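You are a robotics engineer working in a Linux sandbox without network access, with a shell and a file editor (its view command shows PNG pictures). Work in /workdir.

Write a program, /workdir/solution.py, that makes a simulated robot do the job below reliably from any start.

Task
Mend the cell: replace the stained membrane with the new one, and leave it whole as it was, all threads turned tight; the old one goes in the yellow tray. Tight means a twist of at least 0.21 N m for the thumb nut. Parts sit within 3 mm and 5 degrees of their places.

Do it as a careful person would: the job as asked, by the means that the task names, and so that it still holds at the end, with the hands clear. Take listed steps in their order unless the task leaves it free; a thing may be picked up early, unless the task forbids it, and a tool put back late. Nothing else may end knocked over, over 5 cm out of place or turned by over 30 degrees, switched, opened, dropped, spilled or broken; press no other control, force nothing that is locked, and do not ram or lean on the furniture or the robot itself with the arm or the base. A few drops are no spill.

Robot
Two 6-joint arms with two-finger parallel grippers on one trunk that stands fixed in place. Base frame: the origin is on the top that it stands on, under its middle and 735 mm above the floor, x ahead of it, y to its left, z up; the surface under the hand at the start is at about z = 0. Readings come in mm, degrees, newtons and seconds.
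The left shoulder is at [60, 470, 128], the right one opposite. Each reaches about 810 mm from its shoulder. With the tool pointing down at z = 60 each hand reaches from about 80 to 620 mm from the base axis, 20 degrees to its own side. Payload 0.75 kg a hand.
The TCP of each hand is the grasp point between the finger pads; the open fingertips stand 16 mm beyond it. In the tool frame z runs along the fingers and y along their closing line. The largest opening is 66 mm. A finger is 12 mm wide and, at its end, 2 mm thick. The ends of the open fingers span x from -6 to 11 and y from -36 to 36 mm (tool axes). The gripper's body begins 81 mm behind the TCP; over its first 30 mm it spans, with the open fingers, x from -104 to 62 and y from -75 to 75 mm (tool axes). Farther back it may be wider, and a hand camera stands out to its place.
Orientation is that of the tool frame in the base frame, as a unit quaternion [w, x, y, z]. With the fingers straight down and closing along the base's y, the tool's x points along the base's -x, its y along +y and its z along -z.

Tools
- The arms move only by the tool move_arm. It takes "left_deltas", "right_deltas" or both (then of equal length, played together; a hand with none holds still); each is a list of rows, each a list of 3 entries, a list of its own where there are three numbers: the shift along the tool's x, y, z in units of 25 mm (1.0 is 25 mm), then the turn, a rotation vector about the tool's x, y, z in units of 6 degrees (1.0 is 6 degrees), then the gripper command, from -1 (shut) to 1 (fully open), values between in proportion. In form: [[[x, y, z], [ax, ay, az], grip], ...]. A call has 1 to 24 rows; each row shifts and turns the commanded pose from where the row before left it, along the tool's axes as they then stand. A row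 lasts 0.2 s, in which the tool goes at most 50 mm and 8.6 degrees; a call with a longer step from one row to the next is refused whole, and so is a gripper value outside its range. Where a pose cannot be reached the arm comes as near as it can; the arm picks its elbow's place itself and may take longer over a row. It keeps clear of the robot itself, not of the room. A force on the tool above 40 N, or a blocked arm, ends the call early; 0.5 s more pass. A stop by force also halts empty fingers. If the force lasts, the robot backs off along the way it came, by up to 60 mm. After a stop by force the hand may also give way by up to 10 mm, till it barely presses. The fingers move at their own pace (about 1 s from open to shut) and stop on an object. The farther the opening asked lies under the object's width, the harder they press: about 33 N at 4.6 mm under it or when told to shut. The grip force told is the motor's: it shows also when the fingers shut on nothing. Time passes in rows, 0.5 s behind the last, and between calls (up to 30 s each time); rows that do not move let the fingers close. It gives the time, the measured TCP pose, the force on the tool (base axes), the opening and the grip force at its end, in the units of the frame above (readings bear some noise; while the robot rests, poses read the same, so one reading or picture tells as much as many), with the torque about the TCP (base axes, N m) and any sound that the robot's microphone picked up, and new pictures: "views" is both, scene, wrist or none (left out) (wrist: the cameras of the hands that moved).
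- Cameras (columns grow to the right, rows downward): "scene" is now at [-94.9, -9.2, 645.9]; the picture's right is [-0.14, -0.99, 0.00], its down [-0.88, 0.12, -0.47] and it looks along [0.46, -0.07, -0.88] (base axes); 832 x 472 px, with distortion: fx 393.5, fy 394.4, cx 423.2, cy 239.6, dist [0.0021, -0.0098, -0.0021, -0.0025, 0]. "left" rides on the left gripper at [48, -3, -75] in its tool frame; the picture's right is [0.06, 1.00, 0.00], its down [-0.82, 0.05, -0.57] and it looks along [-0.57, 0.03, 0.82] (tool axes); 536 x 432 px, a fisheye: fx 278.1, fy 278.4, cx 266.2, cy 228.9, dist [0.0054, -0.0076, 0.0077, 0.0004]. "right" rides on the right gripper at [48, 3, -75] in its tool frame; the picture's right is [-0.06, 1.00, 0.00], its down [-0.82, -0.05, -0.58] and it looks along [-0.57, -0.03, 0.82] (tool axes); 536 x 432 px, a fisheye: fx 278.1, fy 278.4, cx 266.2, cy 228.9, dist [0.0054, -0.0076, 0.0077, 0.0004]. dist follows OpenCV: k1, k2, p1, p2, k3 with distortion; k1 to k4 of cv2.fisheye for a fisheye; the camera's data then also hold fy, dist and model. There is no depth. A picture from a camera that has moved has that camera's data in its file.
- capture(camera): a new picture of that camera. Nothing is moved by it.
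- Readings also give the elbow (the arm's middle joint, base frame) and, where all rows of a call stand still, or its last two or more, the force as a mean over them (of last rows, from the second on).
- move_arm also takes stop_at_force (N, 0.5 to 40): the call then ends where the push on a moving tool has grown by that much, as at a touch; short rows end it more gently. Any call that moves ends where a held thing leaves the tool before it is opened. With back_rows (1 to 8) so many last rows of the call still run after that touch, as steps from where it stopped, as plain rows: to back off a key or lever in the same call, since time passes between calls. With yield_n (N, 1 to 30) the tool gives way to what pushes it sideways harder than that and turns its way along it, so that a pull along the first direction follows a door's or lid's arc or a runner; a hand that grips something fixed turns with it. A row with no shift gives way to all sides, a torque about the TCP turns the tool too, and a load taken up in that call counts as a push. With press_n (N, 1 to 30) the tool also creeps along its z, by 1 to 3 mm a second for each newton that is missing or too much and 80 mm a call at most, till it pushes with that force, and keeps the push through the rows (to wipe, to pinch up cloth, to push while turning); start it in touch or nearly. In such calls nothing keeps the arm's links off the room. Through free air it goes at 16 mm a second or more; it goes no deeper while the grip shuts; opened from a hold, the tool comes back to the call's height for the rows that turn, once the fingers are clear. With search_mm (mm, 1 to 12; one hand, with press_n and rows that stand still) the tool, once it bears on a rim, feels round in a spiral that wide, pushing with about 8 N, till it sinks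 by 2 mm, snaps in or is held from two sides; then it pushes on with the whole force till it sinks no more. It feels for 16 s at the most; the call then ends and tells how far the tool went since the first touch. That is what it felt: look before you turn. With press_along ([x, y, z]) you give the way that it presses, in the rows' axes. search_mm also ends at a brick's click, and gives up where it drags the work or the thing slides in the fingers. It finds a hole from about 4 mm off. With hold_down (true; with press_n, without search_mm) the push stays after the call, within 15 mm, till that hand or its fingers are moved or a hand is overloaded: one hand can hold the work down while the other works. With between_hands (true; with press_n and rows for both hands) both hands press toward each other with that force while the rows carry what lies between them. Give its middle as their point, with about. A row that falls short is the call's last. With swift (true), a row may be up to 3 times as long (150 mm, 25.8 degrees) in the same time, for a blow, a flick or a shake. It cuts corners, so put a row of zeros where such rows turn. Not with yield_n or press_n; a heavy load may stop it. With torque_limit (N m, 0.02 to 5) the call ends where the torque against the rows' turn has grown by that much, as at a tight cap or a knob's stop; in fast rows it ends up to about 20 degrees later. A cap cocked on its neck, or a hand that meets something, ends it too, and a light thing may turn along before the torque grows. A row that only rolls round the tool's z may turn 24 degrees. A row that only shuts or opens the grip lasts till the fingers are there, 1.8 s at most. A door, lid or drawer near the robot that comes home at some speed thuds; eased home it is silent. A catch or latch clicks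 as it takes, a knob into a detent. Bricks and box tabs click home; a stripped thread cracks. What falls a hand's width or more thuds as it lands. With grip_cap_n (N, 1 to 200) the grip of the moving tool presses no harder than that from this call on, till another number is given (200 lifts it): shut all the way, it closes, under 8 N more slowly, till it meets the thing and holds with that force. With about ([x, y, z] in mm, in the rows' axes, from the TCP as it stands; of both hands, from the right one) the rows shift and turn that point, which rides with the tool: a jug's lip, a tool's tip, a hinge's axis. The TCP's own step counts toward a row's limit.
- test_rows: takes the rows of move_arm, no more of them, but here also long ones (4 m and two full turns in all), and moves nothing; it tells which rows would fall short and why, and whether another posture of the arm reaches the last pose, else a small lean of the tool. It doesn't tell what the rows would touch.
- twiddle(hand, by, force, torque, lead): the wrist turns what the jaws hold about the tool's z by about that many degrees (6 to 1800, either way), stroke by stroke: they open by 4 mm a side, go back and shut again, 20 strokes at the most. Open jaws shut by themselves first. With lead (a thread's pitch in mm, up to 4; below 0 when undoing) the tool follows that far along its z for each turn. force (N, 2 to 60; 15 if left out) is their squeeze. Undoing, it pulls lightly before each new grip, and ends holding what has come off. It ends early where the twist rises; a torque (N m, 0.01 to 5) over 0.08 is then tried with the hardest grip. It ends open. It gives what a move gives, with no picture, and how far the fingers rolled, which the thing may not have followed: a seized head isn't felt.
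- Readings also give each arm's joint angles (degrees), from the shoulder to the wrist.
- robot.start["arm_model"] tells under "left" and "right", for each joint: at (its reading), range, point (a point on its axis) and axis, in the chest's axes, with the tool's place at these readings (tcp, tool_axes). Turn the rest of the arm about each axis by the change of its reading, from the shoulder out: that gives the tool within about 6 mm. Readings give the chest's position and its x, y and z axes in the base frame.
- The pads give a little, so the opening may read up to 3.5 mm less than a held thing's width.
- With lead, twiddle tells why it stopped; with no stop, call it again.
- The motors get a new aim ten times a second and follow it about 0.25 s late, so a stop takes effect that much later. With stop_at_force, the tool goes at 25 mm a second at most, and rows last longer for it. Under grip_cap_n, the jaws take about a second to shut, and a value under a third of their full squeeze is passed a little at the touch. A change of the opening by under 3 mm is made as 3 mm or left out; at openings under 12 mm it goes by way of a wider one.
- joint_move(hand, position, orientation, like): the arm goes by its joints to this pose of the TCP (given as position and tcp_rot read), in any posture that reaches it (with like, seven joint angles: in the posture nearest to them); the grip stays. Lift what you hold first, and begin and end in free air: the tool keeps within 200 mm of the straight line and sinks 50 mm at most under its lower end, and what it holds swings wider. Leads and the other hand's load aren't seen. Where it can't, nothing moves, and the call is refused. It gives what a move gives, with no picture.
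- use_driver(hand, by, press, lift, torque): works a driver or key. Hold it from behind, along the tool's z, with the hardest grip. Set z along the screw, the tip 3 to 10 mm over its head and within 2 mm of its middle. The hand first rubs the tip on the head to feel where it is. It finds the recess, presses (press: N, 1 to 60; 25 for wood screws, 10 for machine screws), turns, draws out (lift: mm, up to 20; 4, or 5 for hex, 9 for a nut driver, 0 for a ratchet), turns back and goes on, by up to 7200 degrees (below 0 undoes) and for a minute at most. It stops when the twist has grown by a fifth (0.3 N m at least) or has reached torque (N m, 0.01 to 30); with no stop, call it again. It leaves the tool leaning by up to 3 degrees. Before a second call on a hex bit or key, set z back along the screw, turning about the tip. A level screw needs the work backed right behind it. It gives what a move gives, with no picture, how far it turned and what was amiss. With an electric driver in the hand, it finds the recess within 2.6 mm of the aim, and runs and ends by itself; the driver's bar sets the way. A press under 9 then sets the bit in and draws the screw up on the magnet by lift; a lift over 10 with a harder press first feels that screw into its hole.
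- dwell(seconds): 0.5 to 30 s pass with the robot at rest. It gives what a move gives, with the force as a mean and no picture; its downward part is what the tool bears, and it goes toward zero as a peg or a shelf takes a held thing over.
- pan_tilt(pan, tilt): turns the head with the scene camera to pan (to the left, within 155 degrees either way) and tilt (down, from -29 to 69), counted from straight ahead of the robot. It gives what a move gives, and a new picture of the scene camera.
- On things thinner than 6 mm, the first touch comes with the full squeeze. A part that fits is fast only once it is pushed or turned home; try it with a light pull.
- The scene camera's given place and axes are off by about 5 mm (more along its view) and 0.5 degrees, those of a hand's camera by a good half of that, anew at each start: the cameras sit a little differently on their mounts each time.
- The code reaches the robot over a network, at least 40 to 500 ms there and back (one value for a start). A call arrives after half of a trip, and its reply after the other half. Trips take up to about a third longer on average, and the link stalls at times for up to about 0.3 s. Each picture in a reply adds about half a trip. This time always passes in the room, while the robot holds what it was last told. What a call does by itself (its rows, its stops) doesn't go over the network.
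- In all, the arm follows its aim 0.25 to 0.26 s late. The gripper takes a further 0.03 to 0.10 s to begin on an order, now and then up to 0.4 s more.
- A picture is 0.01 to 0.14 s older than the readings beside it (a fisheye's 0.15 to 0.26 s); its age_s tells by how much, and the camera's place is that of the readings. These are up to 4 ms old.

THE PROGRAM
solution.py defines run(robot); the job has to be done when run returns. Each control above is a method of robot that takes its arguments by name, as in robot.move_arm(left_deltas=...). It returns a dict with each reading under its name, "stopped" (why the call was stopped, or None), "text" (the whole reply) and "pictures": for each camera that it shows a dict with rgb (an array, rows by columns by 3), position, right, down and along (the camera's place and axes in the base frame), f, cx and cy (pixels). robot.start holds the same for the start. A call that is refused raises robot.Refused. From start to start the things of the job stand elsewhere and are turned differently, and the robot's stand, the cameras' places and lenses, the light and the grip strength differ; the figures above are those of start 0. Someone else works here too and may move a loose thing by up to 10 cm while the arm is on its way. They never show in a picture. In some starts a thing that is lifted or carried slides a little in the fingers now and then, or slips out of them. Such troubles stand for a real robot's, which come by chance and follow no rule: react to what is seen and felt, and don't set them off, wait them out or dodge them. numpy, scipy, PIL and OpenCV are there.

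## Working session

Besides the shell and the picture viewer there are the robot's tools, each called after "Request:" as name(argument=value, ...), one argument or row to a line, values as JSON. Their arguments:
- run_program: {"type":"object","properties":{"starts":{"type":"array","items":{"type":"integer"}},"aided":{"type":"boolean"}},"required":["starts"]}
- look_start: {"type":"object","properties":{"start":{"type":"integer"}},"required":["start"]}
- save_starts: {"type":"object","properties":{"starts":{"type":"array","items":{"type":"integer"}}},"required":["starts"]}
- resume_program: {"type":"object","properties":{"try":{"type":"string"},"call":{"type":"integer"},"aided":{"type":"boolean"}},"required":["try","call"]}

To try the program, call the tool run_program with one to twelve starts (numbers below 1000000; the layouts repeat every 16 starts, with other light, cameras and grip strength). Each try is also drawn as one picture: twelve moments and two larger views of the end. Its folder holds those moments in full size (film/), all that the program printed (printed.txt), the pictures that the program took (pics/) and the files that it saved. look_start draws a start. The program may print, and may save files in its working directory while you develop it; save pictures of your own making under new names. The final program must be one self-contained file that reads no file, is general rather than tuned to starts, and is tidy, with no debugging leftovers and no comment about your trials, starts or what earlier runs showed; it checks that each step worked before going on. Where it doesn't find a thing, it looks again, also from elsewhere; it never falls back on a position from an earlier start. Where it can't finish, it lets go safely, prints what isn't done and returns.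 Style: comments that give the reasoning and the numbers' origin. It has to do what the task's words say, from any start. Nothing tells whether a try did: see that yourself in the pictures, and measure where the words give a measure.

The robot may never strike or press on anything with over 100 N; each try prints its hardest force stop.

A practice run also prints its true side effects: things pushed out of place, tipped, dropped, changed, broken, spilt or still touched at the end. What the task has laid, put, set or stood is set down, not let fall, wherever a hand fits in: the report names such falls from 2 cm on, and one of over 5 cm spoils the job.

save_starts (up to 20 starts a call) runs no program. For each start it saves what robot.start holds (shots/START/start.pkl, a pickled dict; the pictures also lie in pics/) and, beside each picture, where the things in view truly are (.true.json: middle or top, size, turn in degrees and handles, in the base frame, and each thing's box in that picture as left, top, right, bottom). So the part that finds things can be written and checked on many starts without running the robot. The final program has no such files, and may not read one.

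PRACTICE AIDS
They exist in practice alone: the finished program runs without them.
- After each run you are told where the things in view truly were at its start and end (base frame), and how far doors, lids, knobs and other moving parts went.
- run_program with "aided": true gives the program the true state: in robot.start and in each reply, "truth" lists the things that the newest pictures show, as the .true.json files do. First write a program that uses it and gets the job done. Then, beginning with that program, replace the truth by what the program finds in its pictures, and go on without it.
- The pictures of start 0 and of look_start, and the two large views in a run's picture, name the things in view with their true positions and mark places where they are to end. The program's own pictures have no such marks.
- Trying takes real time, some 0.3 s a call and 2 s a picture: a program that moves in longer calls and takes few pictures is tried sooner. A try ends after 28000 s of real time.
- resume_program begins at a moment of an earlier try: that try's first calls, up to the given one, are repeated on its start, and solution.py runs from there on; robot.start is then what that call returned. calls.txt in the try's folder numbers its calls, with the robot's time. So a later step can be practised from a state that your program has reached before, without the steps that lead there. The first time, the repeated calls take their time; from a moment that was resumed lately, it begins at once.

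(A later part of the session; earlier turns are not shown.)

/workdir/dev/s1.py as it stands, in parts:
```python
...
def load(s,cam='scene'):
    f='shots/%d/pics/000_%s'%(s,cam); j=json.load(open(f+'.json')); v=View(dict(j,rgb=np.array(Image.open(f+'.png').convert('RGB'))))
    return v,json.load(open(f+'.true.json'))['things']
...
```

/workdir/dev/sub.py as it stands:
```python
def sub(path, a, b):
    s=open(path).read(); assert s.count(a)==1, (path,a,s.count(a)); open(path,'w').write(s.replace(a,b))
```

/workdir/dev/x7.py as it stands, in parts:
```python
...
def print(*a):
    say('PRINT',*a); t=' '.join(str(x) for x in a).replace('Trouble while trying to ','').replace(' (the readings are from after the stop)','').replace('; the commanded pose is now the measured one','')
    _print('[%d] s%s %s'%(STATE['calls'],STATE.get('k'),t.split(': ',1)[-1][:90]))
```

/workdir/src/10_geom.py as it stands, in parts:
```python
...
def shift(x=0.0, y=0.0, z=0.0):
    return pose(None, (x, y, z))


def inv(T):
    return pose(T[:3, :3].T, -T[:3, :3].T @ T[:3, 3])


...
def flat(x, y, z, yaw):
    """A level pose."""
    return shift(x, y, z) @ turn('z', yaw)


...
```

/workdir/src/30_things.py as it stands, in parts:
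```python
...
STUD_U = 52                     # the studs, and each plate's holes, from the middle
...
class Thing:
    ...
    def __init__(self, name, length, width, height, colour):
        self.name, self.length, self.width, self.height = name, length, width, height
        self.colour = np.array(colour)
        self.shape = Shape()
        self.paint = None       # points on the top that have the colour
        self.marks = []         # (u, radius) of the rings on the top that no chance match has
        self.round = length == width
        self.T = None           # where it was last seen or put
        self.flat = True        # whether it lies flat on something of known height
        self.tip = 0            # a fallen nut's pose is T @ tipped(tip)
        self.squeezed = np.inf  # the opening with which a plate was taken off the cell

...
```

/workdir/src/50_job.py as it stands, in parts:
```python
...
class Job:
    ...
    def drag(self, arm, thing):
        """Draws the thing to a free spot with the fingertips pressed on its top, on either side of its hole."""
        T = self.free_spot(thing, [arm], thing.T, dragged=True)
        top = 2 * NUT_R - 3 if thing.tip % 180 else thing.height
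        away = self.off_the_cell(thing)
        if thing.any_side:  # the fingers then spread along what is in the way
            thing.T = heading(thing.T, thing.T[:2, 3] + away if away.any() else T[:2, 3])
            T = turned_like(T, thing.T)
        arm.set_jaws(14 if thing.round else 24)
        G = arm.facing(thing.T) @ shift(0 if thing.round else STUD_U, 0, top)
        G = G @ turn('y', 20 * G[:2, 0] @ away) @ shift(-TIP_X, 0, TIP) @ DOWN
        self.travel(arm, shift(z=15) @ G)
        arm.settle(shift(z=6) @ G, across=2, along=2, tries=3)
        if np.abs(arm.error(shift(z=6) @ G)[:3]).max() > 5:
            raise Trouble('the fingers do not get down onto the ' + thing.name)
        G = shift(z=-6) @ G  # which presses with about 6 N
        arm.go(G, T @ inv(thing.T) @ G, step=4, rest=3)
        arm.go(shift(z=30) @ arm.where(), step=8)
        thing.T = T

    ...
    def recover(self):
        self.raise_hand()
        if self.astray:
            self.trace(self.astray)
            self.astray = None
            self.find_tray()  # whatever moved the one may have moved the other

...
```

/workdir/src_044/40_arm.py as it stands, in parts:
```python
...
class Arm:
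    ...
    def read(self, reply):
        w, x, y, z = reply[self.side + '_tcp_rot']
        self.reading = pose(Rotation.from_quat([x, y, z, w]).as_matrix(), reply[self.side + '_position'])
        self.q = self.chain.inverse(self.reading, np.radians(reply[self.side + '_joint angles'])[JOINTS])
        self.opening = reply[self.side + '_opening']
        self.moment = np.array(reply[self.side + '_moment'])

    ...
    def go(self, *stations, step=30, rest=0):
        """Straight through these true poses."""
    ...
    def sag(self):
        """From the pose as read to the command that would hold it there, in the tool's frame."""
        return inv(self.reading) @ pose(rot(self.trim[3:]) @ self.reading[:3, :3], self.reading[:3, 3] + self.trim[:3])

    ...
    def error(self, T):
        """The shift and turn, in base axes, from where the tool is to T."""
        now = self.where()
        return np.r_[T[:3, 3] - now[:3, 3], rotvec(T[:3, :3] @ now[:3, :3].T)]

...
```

```bash
cd /workdir; awk -F'[][ ]' '$2>=160 && $2<=206' runs/045_start1037/log.txt | cut -c1-170; echo; awk -F'[][ ]' '$2>=164 && $2<=200' runs/045_start1029/log.txt | cut -c1-170; echo;  awk -F'[][ ]' '$2>=450 && $2<=475' runs/045_start1024/log.txt | cut -c1-170
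```

```text
[160 315] TEXT heard: thud
[160 315] PRINT Trouble while trying to take off the clamp plate: LET GO of clamp plate at [180. -16. 113.].
[160 315] RECOVER after 
[161 317]   jaws 0 -> 0.0 24.1 at [179.5 -18.2 131. ] F [ 3.1 12.7  0.6] Mz -0.01
[164 320]   spot clamp plate 0.65 (0.26) [239.1 -13.3  -4. ] yaw 89.9 z 0 true [235.0, -13.0] z0.0 yaw -90.0 tilt 0
[164 320]   lay clamp plate [239.1 -13.3  -4. ] yaw 90 tilt 4 flat True 0.0 true [235.0, -13.0] z0.0 yaw -90.0 tilt 0
[166 331]   spot yellow tray 0.68 (0.33) [ 231.7 -250.2   -0.9] yaw 90.2 z 0 true [230.0, -250.0] z0.0 yaw -90.0 tilt 0
[168 337]   spot clamp plate 0.76 (0.00) [237.5 -14.4  -0.5] yaw 89.3 z 0 true [235.0, -13.0] z0.0 yaw -90.0 tilt 0
[168 337]   look thing OK q 0.90 n 90 chi 0 [-0.  -0.  -0.2] [-0.  -0.2 -0. ] [237.5 -14.4  -0.1]
[170 346]   settle True 1 err [-1.   1.7  0.3] [0.9 0.1 0. ] trim [0. 0. 3.] [0. 0. 0.]
[173 355] PRINT drag right clamp plate 0 [238. -14.] -> [154. -18.]
[175 357]   spot clamp plate 0.67 (0.12) [189.5 -28.4  -0.6] yaw 63.9 z 0 true [187.0, -27.0] z0.0 yaw -116.0 tilt 0
[175 357]   look thing OK q 0.90 n 85 chi 1 [-0.  -0.1 -0.2] [ 0.1 -0.2 -0. ] [189.6 -28.5  -0.2]
[175 357] PRINT Trouble while trying to take off the clamp plate: the clamp plate has not come free.
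[175 357] RECOVER after 
[176 360]   jaws 66 -> 65.9 0.0 at [152.8 -22.8 133.4] F [-1.4 -9.1 -1.8] Mz 0.02
[179 364]   spot clamp plate 0.72 (0.21) [189.2 -28.5  -1.2] yaw 63.8 z 0 true [187.0, -27.0] z0.0 yaw -116.0 tilt 0
[179 364]   lay clamp plate [189.2 -28.5  -1.2] yaw 64 tilt 1 flat True 0.0 true [187.0, -27.0] z0.0 yaw -116.0 tilt 0
[181 374]   spot yellow tray 0.68 (0.34) [ 231.7 -250.2   -0.9] yaw 90.2 z 0 true [230.0, -250.0] z0.0 yaw -90.0 tilt 0
[183 380]   spot clamp plate 0.70 (0.00) [189.2 -28.8  -0.6] yaw 63.9 z 0 true [187.0, -27.0] z0.0 yaw -116.0 tilt 0
[183 380]   look thing OK q 0.91 n 90 chi 0 [-0.   0.  -0.1] [ 0.  -0.2 -0. ] [189.1 -28.8  -0.1]
[186 392]   settle True 2 err [-0.1 -0.8 -0.6] [0.1 0.1 0.1] trim [-1.9  1.   1.5] [ 0.4  0.6 -0.1]
[188 398] PRINT drag right clamp plate 0 [189. -29.] -> [160. -24.]
[190 400]   spot clamp plate 0.65 (0.00) [171.8 -27.7  -0.6] yaw 56.6 z 0 true [170.0, -26.0] z0.0 yaw -123.0 tilt 0
[190 400]   look thing OK q 0.88 n 90 chi 0 [-0.   0.  -0.1] [ 0.  -0.2 -0. ] [171.7 -27.7  -0.1]
[190 400] PRINT Trouble while trying to take off the clamp plate: the clamp plate has not come free.
[190 400] RECOVER after 
[191 403]   jaws 66 -> 65.9 0.2 at [157.2 -27.5 131.2] F [-2.3 -8.5 -1.1] Mz -0.03
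[194 406]   spot clamp plate 0.68 (0.15) [171.8 -27.3  -1.4] yaw 56.5 z 0 true [170.0, -26.0] z0.0 yaw -123.0 tilt 0
[194 406]   lay clamp plate [171.8 -27.3  -1.4] yaw 56 tilt 1 flat True 0.0 true [170.0, -26.0] z0.0 yaw -123.0 tilt 0
[196 417]   spot yellow tray 0.68 (0.34) [ 231.7 -250.2   -0.9] yaw 90.2 z 0 true [230.0, -250.0] z0.0 yaw -90.0 tilt 0
[198 424]   spot clamp plate 0.66 (0.00) [171.8 -27.5  -0.5] yaw 56.7 z 0 true [170.0, -26.0] z0.0 yaw -123.0 tilt 0
[198 424]   look thing OK q 0.89 n 90 chi 0 [-0.  -0.  -0.1] [ 0.  -0.2 -0. ] [171.7 -27.5  -0. ]
[200 433]   settle True 1 err [-0.6 -0.9 -0.7] [0.1 0.2 0.2] trim [-1.9  1.   1.5] [ 0.4  0.6 -0.1]
[202 438] PRINT drag right clamp plate 0 [172. -27.] -> [152. -28.]
[204 441]   spot clamp plate 0.68 (0.00) [160.5 -27.7  -0.5] yaw 55.0 z 0 true [158.0, -26.0] z0.0 yaw -125.0 tilt 0
[204 441]   look thing OK q 0.88 n 90 chi 0 [-0.1  0.  -0.1] [ 0.  -0.2 -0. ] [160.4 -27.7  -0.1]
[206 444]   look thing OK q 0.88 n 90 chi 0 [ 0.5  0.6 -0. ] [ 0.  -0.1 -0.1] [160.3 -27.1  -0. ]

[164 401] PRINT Trouble while trying to take off the clamp plate: LET GO of clamp plate at [260. -16. 100.].
[164 401] RECOVER after 
[165 403]   jaws 0 -> 0.0 25.8 at [259.6 -19.3 120.5] F [-0.3  0.  -4.7] Mz -0.06
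[168 407]   spot clamp plate 0.64 (0.27) [259.9 -16.6  75.7] yaw 89.7 z 65 true [260.0, -16.0] z77.0 yaw -90.0 tilt 0
[168 407]   lay clamp plate [259.9 -16.6  75.7] yaw 90 tilt 1 flat True 77.0 true [260.0, -16.0] z77.0 yaw -90.0 tilt 0
[170 418]   spot yellow tray 0.68 (0.36) [ 177.6 -248.1   -1.6] yaw 90.2 z 0 true [180.0, -250.0] z0.0 yaw -90.0 tilt 0
[172 425]   look cell OK q 0.77 n 173 chi 4 [ 0.1 -0.2 -0.5] [-0.1 -0.2  0. ] [260.1 -15.9  -0.4]
[174 428]   look cell OK q 0.74 n 133 chi 2 [0.2 0.4 0. ] [-0.  -0.1  0. ] [259.7 -15.8   0. ]
[182 455]   settle False 7 err [ 1.  -0.4 -2.8] [ 0.1 -0.2  0. ] trim [-0.9 -0.6  2.3] [0.9 0.5 0.2]
[182 455] PRINT Trouble while trying to take off the clamp plate: the fingers do not get down beside the clamp plate.
[182 455] RECOVER after 
[183 456]   jaws 66 -> 66.1 0.0 at [259.  -18.5  97.9] F [-1.8 -3.8 -0.8] Mz -0.03
[186 462]   look cell OK q 0.79 n 173 chi 3 [ 0.1  0.1 -0.2] [-0.1 -0.2  0. ] [259.9 -15.9  -0.2]
[188 465]   look cell OK q 0.75 n 168 chi 1 [-0.1  0.2  0. ] [-0.  -0.1  0. ] [259.8 -16.1   0. ]
[194 484]   settle True 5 err [-0.2 -0.6  0. ] [-0.2  0.1 -0. ] trim [-1.9  0.4  2.6] [1.  0.6 0.1]
[195 486]   jaws 0 -> 55.5 33.0 at [260.2 -19.2  95.1] F [-0.9 -3.3  0.2] Mz 0.08
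[197 489]   measure clamp plate OK q 0.79 m 0.00 [ 0.8 -0.   0.1] [-0.4  0.2  0.2] at [259.4 -16.7 112.5] true [259.0, -16.0] z112.0 yaw -90.0 tilt 0
[198 489]   room pile [158. -16.] 90
[200 496]   measure clamp plate OK q 0.83 m 0.00 [ 0.   0.1 -0. ] [ 0.1  0.1 -0.1] at [157.  -19.7  31. ] true [158.0, -18.0] z30.0 yaw -90.0 tilt 1

[450 1024] PRINT Trouble while trying to put on the clamp plate: LET GO of clamp plate at [120. -88.  90.].
[450 1024] RECOVER after 
[451 1026]   jaws 0 -> 0.0 25.7 at [118.6 -90.5 110.9] F [ 0.   0.8 -5.1] Mz 0.02
[454 1030]   spot clamp plate 0.71 (0.24) [119.7 -89.9  -1.7] yaw 89.7 z 0 true [119.0, -90.0] z0.0 yaw -90.0 tilt 0
[454 1030]   lay clamp plate [119.7 -89.9  -1.7] yaw 90 tilt 3 flat True 0.0 true [119.0, -90.0] z0.0 yaw -90.0 tilt 0
[456 1041]   spot yellow tray 0.62 (0.30) [ 224.7 -297.2   -1.3] yaw 89.9 z 0 true [227.0, -298.0] z0.0 yaw -90.0 tilt 0
[458 1047]   spot clamp plate 0.66 (0.00) [119.4 -90.6  -1.7] yaw 89.7 z 0 true [119.0, -90.0] z0.0 yaw -90.0 tilt 0
[458 1047]   look thing OK q 0.83 n 90 chi 3 [-0.  -0.1 -0.8] [ 0.  0. -0.] [119.4 -90.6  -0.7]
[460 1052]   look thing FAIL q 0.06 n 90 chi 27 [  0.4 -11.3   0.1] [ 0.  -0.   5.3] 
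[460 1052] PRINT Trouble while trying to put on the clamp plate: the clamp plate has been moved.
[460 1052] RECOVER after 
[461 1053]   jaws 66 -> 66.0 0.0 at [118.3 -93.8  64.2] F [-0.9  0.2  4.6] Mz 0.0
[464 1058]   spot clamp plate 0.39 (0.10) [  79.7 -128.3   -2.7] yaw 88.7 z 0 true [81.0, -129.0] z0.0 yaw -91.0 tilt 0
[464 1058]   look thing OK q 0.81 n 88 chi 3 [-0.8 -0.3 -0.7] [-0.1  0.  -0.1] [  79.9 -129.    -0.7]
[467 1072]   settle True 2 err [-0.8 -0.1 -0.2] [-0.  -0.1 -0.1] trim [-5.7  1.5  4.1] [0.7 1.  0.1]
[469 1078] PRINT drag right clamp plate 0 [  80. -129.] -> [  80. -156.]
[471 1081]   spot clamp plate 0.72 (0.00) [  80.2 -149.5   -1.2] yaw 88.5 z 0 true [81.0, -150.0] z0.0 yaw -91.0 tilt 0
[471 1081]   look thing OK q 0.85 n 90 chi 1 [-0.   0.  -0.4] [ 0.  -0.1 -0. ] [  80.1 -149.5   -0.3]
[473 1085]   look thing OK q 0.84 n 90 chi 3 [-0.3  0.1 -0.5] [ 0.  -0.4 -0.1] [  79.9 -149.8   -0.4]
[475 1087]   look thing OK q 0.81 n 90 chi 1 [-0.7 -0.2 -0.3] [-0.  -0.2 -0. ] [  80.  -150.6   -0.3]
```

```bash
cd /workdir; awk -F'[][ ]' '$2>=130 && $2<=165' runs/045_start1020/log.txt | grep -v "lies [0-9]\." | cut -c1-170; echo; awk -F'[][ ]' '$2>=270 && $2<=305' runs/045_start1027/log.txt | cut -c1-170; python3 - <<'E'
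import pickle
for s in (1024,1027,1037):
    L=pickle.load(open('/workdir/runs/045_start%d/log.pkl'%s,'rb')); last=None
    for e in L:
        t=[x for x in e['truth'] if x['name']=='tray']
        if t and t[0].get('centre')!=last: last=t[0].get('centre'); print(s,e['call'],e['tag'],last)
E
grep -h "lower\|STEP 8" runs/045_start1024/log.txt | sed -n 6,12p
```

```text
[130 266] TEXT heard: thud
[130 266] PRINT Trouble while trying to take off the second thumb nut: LET GO of second thumb nut at [145.  13. 115.].
[130 266] RECOVER after 
[131 267]   jaws 0 -> 0.0 25.8 at [144.1  12.1 136.9] F [  3.  -12.3   1.7] Mz -0.09
[134 271]     lies 17.1 [198.03  24.15   0.  ] yaw -0.03 tilt [0. 0.] 0 true [184.0, 16.0] z0.0 yaw -146.0 tilt 0
[134 271]     lies 10.4 [222.97 143.03   0.  ] yaw -0.01 tilt [0. 0.] 0 true [207.0, 135.0] z0.0 yaw -155.0 tilt 0
[134 271]     lies 17.1 [197.82  24.33   0.  ] yaw -0.03 tilt [0. 0.] 0 true [184.0, 16.0] z0.0 yaw -146.0 tilt 0
[136 283]     lies 20.1 [197.29  24.64   0.  ] yaw 0.03 tilt [0. 0.] 0 true [184.0, 16.0] z0.0 yaw -146.0 tilt 0
[138 290]   spot yellow tray 0.66 (0.30) [ 241.2 -142.8   -0.5] yaw 89.7 z 0 true [230.0, -150.0] z0.0 yaw -90.0 tilt 0
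[140 296]   spot second thumb nut 0.68 (0.19) [197.5  24.6   0.8] yaw -0.0 z 0 true [184.0, 16.0] z0.0 yaw -146.0 tilt 0
[140 296]   look thing OK q 0.83 n 50 chi 0 [ 0.  -0.1  0.1] [0. 0. 0.] [197.6  24.6   0. ]
[142 299]   look thing OK q 0.81 n 50 chi 0 [-0.1 -0.3  0.2] [ 0.  -0.1 -0. ] [197.8  24.5   0.1]
[144 301]   look thing FAIL q 0.16 n 44 chi 12 [-2.6  8.4 -0. ] [-0.  0. -0.] 
[144 301] PRINT Trouble while trying to take off the second thumb nut: the second thumb nut has been moved.
[144 301] RECOVER after 
[145 302]   jaws 53.5 -> 53.5 0.1 at [198.   29.8  42.3] F [-1.4  4.7  2.4] Mz -0.02
[148 308]   spot second thumb nut 0.77 (0.19) [220.6  98.4   1.9] yaw -0.0 z 0 true [206.0, 91.0] z0.0 yaw -147.0 tilt 0
[148 308]   look thing OK q 0.85 n 49 chi 0 [-0.2  0.2  0.2] [-0.1 -0.1 -0. ] [220.4  98.1   0.2]
[150 312]   look thing OK q 0.82 n 50 chi 1 [0.8 1.  0.2] [ 0.  -0.1 -0. ] [219.4  98.8   0.1]
[152 314]   look thing OK q 0.74 n 50 chi 1 [0.  0.3 0.5] [ 0.  -0.2 -0. ] [219.1  98.9   0.2]
[155 321]   settle True 2 err [-0.9  0.3  0.4] [0.2 0.1 0.2] trim [ 0.2 -2.8  1.1] [-0.5 -0.1  0.1]
[156 323]   jaws 0 -> 26.5 32.7 at [219.9  98.6  22.1] F [ 2.3 -3.9 -0.1] Mz 0.04
[158 325]   measure second thumb nut OK q 0.72 m 0.00 [ 0.6 -0.1  0.5] [ 0.1 -1.9 -0. ] at [220.9  97.4  38.6] true [208.0, 89.0] z38.0 yaw -146.0 tilt 1
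[159 325]   room second thumb nut [144.  10.] 90
[161 329]   measure second thumb nut OK q 0.77 m 0.00 [0.3 0.  0.2] [ 0.1 -0.6 -0. ] at [145.1  13.1  28.7] true [131.0, 5.0] z28.0 yaw -146.0 tilt 1
[165 340]   settle True 3 err [-0.  -0.8  0.2] [-0.3 -0.2 -0. ] trim [-1.9 -4.2  4.4] [-0.9  0.3  0.1]

[271 559]   look cell OK q 0.83 n 218 chi 3 [0.3 0.1 0.2] [0.1 0.1 0. ] [262.7  81.9   0.1]
[275 570]   settle True 3 err [-0.9  0.9  0.2] [ 0.2  0.  -0. ] trim [ 2.5 -0.8  5.8] [-0.7 -0.9 -0. ]
[276 572]   jaws 0 -> 46.7 32.8 at [263.4  83.4  58.9] F [-0.1 -1.6 -0.3] Mz 0.01
[278 576]   measure stained membrane OK q 0.90 m 0.00 [ 0.9 -0.1  0.9] [ 0.2 -0.8 -0.1] at [263.3  82.1 118. ] true [261.0, 85.0] z117.0 yaw -90.0 tilt 0
[279 576]   room between [160.  62.] 90
[281 581]   measure stained membrane OK q 0.88 m 0.00 [ 0.  -0.  -0.1] [-0.1  0.1 -0.1] at [161.2  63.4  34.7] true [158.0, 65.0] z34.0 yaw -90.0 tilt 1
[283 586]   settle True 1 err [-0.9 -0.5 -1.4] [0.  0.3 0.1] trim [ 2.5 -0.8  5.8] [-0.7 -0.9 -0. ]
[285 592]   lower 2 [-0.5 -1.   0. ] [-0.4  0.4 -0. ] F [ 1.5 -2.3  0.4]
[287 594]   jaws 58 -> 57.7 0.2 at [161.7  62.8  16.3] F [ 0.6 -2.7 -3.3] Mz 0.02
[289 596]   look thing OK q 0.86 n 128 chi 2 [-0.6 -0.2 -0.6] [-0.1 -0.2 -0. ] [161.3  60.9  -0.5]
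[292 606]   mount True 0.93 [ 50.6   1.8 -78.5]
[293 606]   spot stained membrane 0.79 (0.00) [164.3  49.2  -2.7] yaw 89.8 z 0 true [158.0, 63.0] z0.0 yaw -90.0 tilt 0
[293 606]   look thing OK q 0.87 n 128 chi 1 [ 0.  -0.  -2.9] [-0.2  1.6  0. ] [164.5  55.    0.1]
[297 622]   settle False 3 err [1.1 0.6 3.1] [ 0.3 -0.2 -0. ] trim [-2.1  3.1 10.2] [ 1.5  0.4 -0.1]
[299 628] PRINT drag right stained membrane 0 [165.  55.] -> [150.  56.]
[301 630]   spot stained membrane 0.80 (0.05) [150.9  54.9   0.4] yaw 89.2 z 0 true [145.0, 63.0] z0.0 yaw -91.0 tilt 0
[301 630]   look thing OK q 0.89 n 128 chi 0 [ 0.  -0.   0.2] [0.  0.2 0. ] [150.9  55.6   0.1]
[303 634]   look thing OK q 0.87 n 128 chi 2 [ 0.9 -1.6  0.8] [-0.   0.3 -0.3] [151.2  56.3   0.4]
[305 636]   look thing OK q 0.87 n 128 chi 1 [ 0.1 -0.4  0.6] [ 0.2  0.2 -0.1] [151.4  56.6   0.3]
1024 9 cell [230.0, -300.0, 14.0]
1024 264 thing [227.0, -298.0, 14.0]
1027 13 cell [180.0, -150.0, 14.0]
1027 325 thing [176.0, -149.0, 14.0]
1037 9 cell [230.0, -250.0, 14.0]
1037 327 thing [226.0, -249.0, 14.0]
[236 526]   lower 1 [-2.   1.9  1.1] [0.5 0.2 0.1] F [-0.5  1.3  1.2]
[260 576]   lower 2 [-5.   2.3  1.9] [ 0.7  1.2 -0.1] F [-3.1 -0.9 14.3]
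[264 581] STEP 8 put on the new membrane
[287 634]   lower 1 [-1.9 -0.5  0.4] [-0.1  0.4  0.1] F [ 1.4 -7.  -1.4]
[338 764]   lower 1 [ 0.8 -0.2  0.8] [-0.2 -0.3  0. ] F [-1.5 -0.7 -0.1]
[368 836]   lower 1 [-0.2  0.   1.1] [ 0.  -0.  -0.1] F [0.6 0.1 0.2]
[398 908]   lower 1 [ 1.1 -0.7  0.9] [-0.1 -0.  -0. ] F [-3.5 -4.5 -1.4]
```

```bash
cd /workdir; python3 - <<'E'
import sys; sys.path.insert(0,'dev')
from sub import sub
J='src/50_job.py'
sub('src/30_things.py','''        self.round = length == width
''','''        self.window = None      # length and width of the opening in a plate, or of the stain on it
        self.round = length == width
''')
sub(J,'''        """Draws the thing to a free spot with the fingertips pressed on its top, on either side of its hole."""''',
'''        """Draws the thing to a free spot with the fingertips pressed on its top, in the middle if that is solid."""''')
sub(J,"shift(0 if thing.round else STUD_U, 0, top)","shift(STUD_U if thing.window else 0, 0, top)")
sub(J,'''        arm.go(G, T @ inv(thing.T) @ G, step=4, rest=3)
''','''        goal = T @ inv(thing.T) @ G
        arm.go(G, goal, step=4, rest=3)
        arm.go(shift(*np.clip(arm.error(goal)[:2], -10, 10)) @ goal, step=4, rest=3)  # the loaded arm trails
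''')
E
cat > dev/x10.py <<'E'
MOST=0; LAST=4
def refresh(job):
    st=job.robot.start
    for a in job.arms: a.read(st)
    a=job.arms[1]; a.command=a.reading@a.sag(); job.at_work=a; a.grip=1
    p=job.covers[-1]; job.stack.remove(p); p.T=flat(200,-16,60,-90); job.astray=p
    job.recover()
E
python3 dev/lint.py; dev/build.sh 045_start1037/ck_3.pkl dev/x7.py dev/x10.py
```

```text
undefined set()
unused defs set() unused attrs set() unused names {'MOST_TRIM', 'PER_ARM'}
unknown attrs set()
long lines []
built
```

Request:
resume_program(
  try="045_start1037",
  call=160,
  aided=true,
)

```text
start 1037: the program ran to its end; ended at 404 s after 40 calls; force stops 0; side effects: none; picture: runs/046_start1037/film.png
truly, at the start (base frame, mm): new membrane middle [295.0, 264.0, 21.0], turned -80.0 degrees; seal frame middle [310.0, -15.0, 51.0], turned -90.0 degrees; feed spacer middle [310.0, -15.0, 57.0], turned -90.0 degrees; cover block middle [310.0, -15.0, 69.0], turned -90.0 degrees; clamp plate middle [310.0, -15.0, 81.0], turned -90.0 degrees; thumb nut middle [310.0, 37.0, 93.0], turned -90.0 degrees; thumb nut middle [310.0, -67.0, 93.0], turned -90.0 degrees; stained membrane middle [310.0, -15.0, 45.0], turned -90.0 degrees; yellow tray inside top [230.0, -250.0, 4.0], turned -90.0 degrees; tray middle [230.0, -250.0, 14.0], turned -90.0 degrees; membrane rest middle [295.0, 264.0, 9.0], turned -80.0 degrees; cell leaflet middle [504.0, -15.0, 133.0], turned -90.0 degrees; box leaflet middle [620.0, 311.0, 133.0], turned -180.0 degrees; model leaflet middle [620.0, -341.0, 133.0], turned 0.0 degrees; oxygen stem middle [318.0, -550.0, 53.0], turned 90.0 degrees; brown sample box right front ear middle [456.0, 464.0, 2.0], turned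 to -0.0 degrees (shut 90.0, open 0.0)
truly, at the end (base frame, mm): new membrane middle [295.0, 264.0, 21.0], turned -80.0 degrees; seal frame middle [310.0, -15.0, 51.0], turned -90.0 degrees; feed spacer middle [310.0, -15.0, 57.0], turned -90.0 degrees; cover block middle [310.0, -15.0, 69.0], turned -90.0 degrees; clamp plate middle [207.0, -13.0, 4.0], turned -90.0 degrees; thumb nut middle [210.0, 78.0, 9.0], turned -140.0 degrees; thumb nut middle [211.0, -112.0, 9.0], turned -79.0 degrees; stained membrane middle [310.0, -15.0, 45.0], turned -90.0 degrees; yellow tray inside top [230.0, -250.0, 4.0], turned -90.0 degrees; tray middle [230.0, -250.0, 14.0], turned -90.0 degrees; cell leaflet middle [504.0, -15.0, 133.0], turned -90.0 degrees; membrane rest middle [295.0, 264.0, 9.0], turned -80.0 degrees; desiccant pot middle [300.0, 520.0, 10.0], turned 175.0 degrees; brown sample box right front ear middle [456.0, 464.0, 2.0], turned to -0.0 degrees (shut 90.0, open 0.0); brown sample box inner wall middle [403.0, 570.0, 2.0], turned to 0.0 degrees (shut 90.0, open 0.0); powder tin middle [300.0, 640.0, 10.0], turned -170.0 degrees
truly, parts that move: brown sample box right front ear turns from 90 (shut) to 0 (open) degrees: -0 at the start, -0 to -0 on the way, -0 at the end; brown sample box inner wall turns from 90 (shut) to 0 (open) degrees: 0 at the start, 0 to 0 on the way, 0 at the end
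[164] s3 drag right clamp plate 0 [237. -15.] -> [154. -14.]
[189] s3 The cell is mended.
```

```bash
cd /workdir; cat src/*.py > solution.py; python3 -c "exec(open('solution.py').read()); print('ok')"; rm -rf src_047; cp -r src src_047; cp solution.py dev/solution_047.py; grep -n "open(\|pickle\|import " solution.py; wc -l solution.py
```

```text
ok
11:from collections import namedtuple
12:from contextlib import suppress
13:from functools import partial
15:import cv2
16:import numpy as np
17:from scipy.spatial.transform import Rotation
1845 solution.py
```

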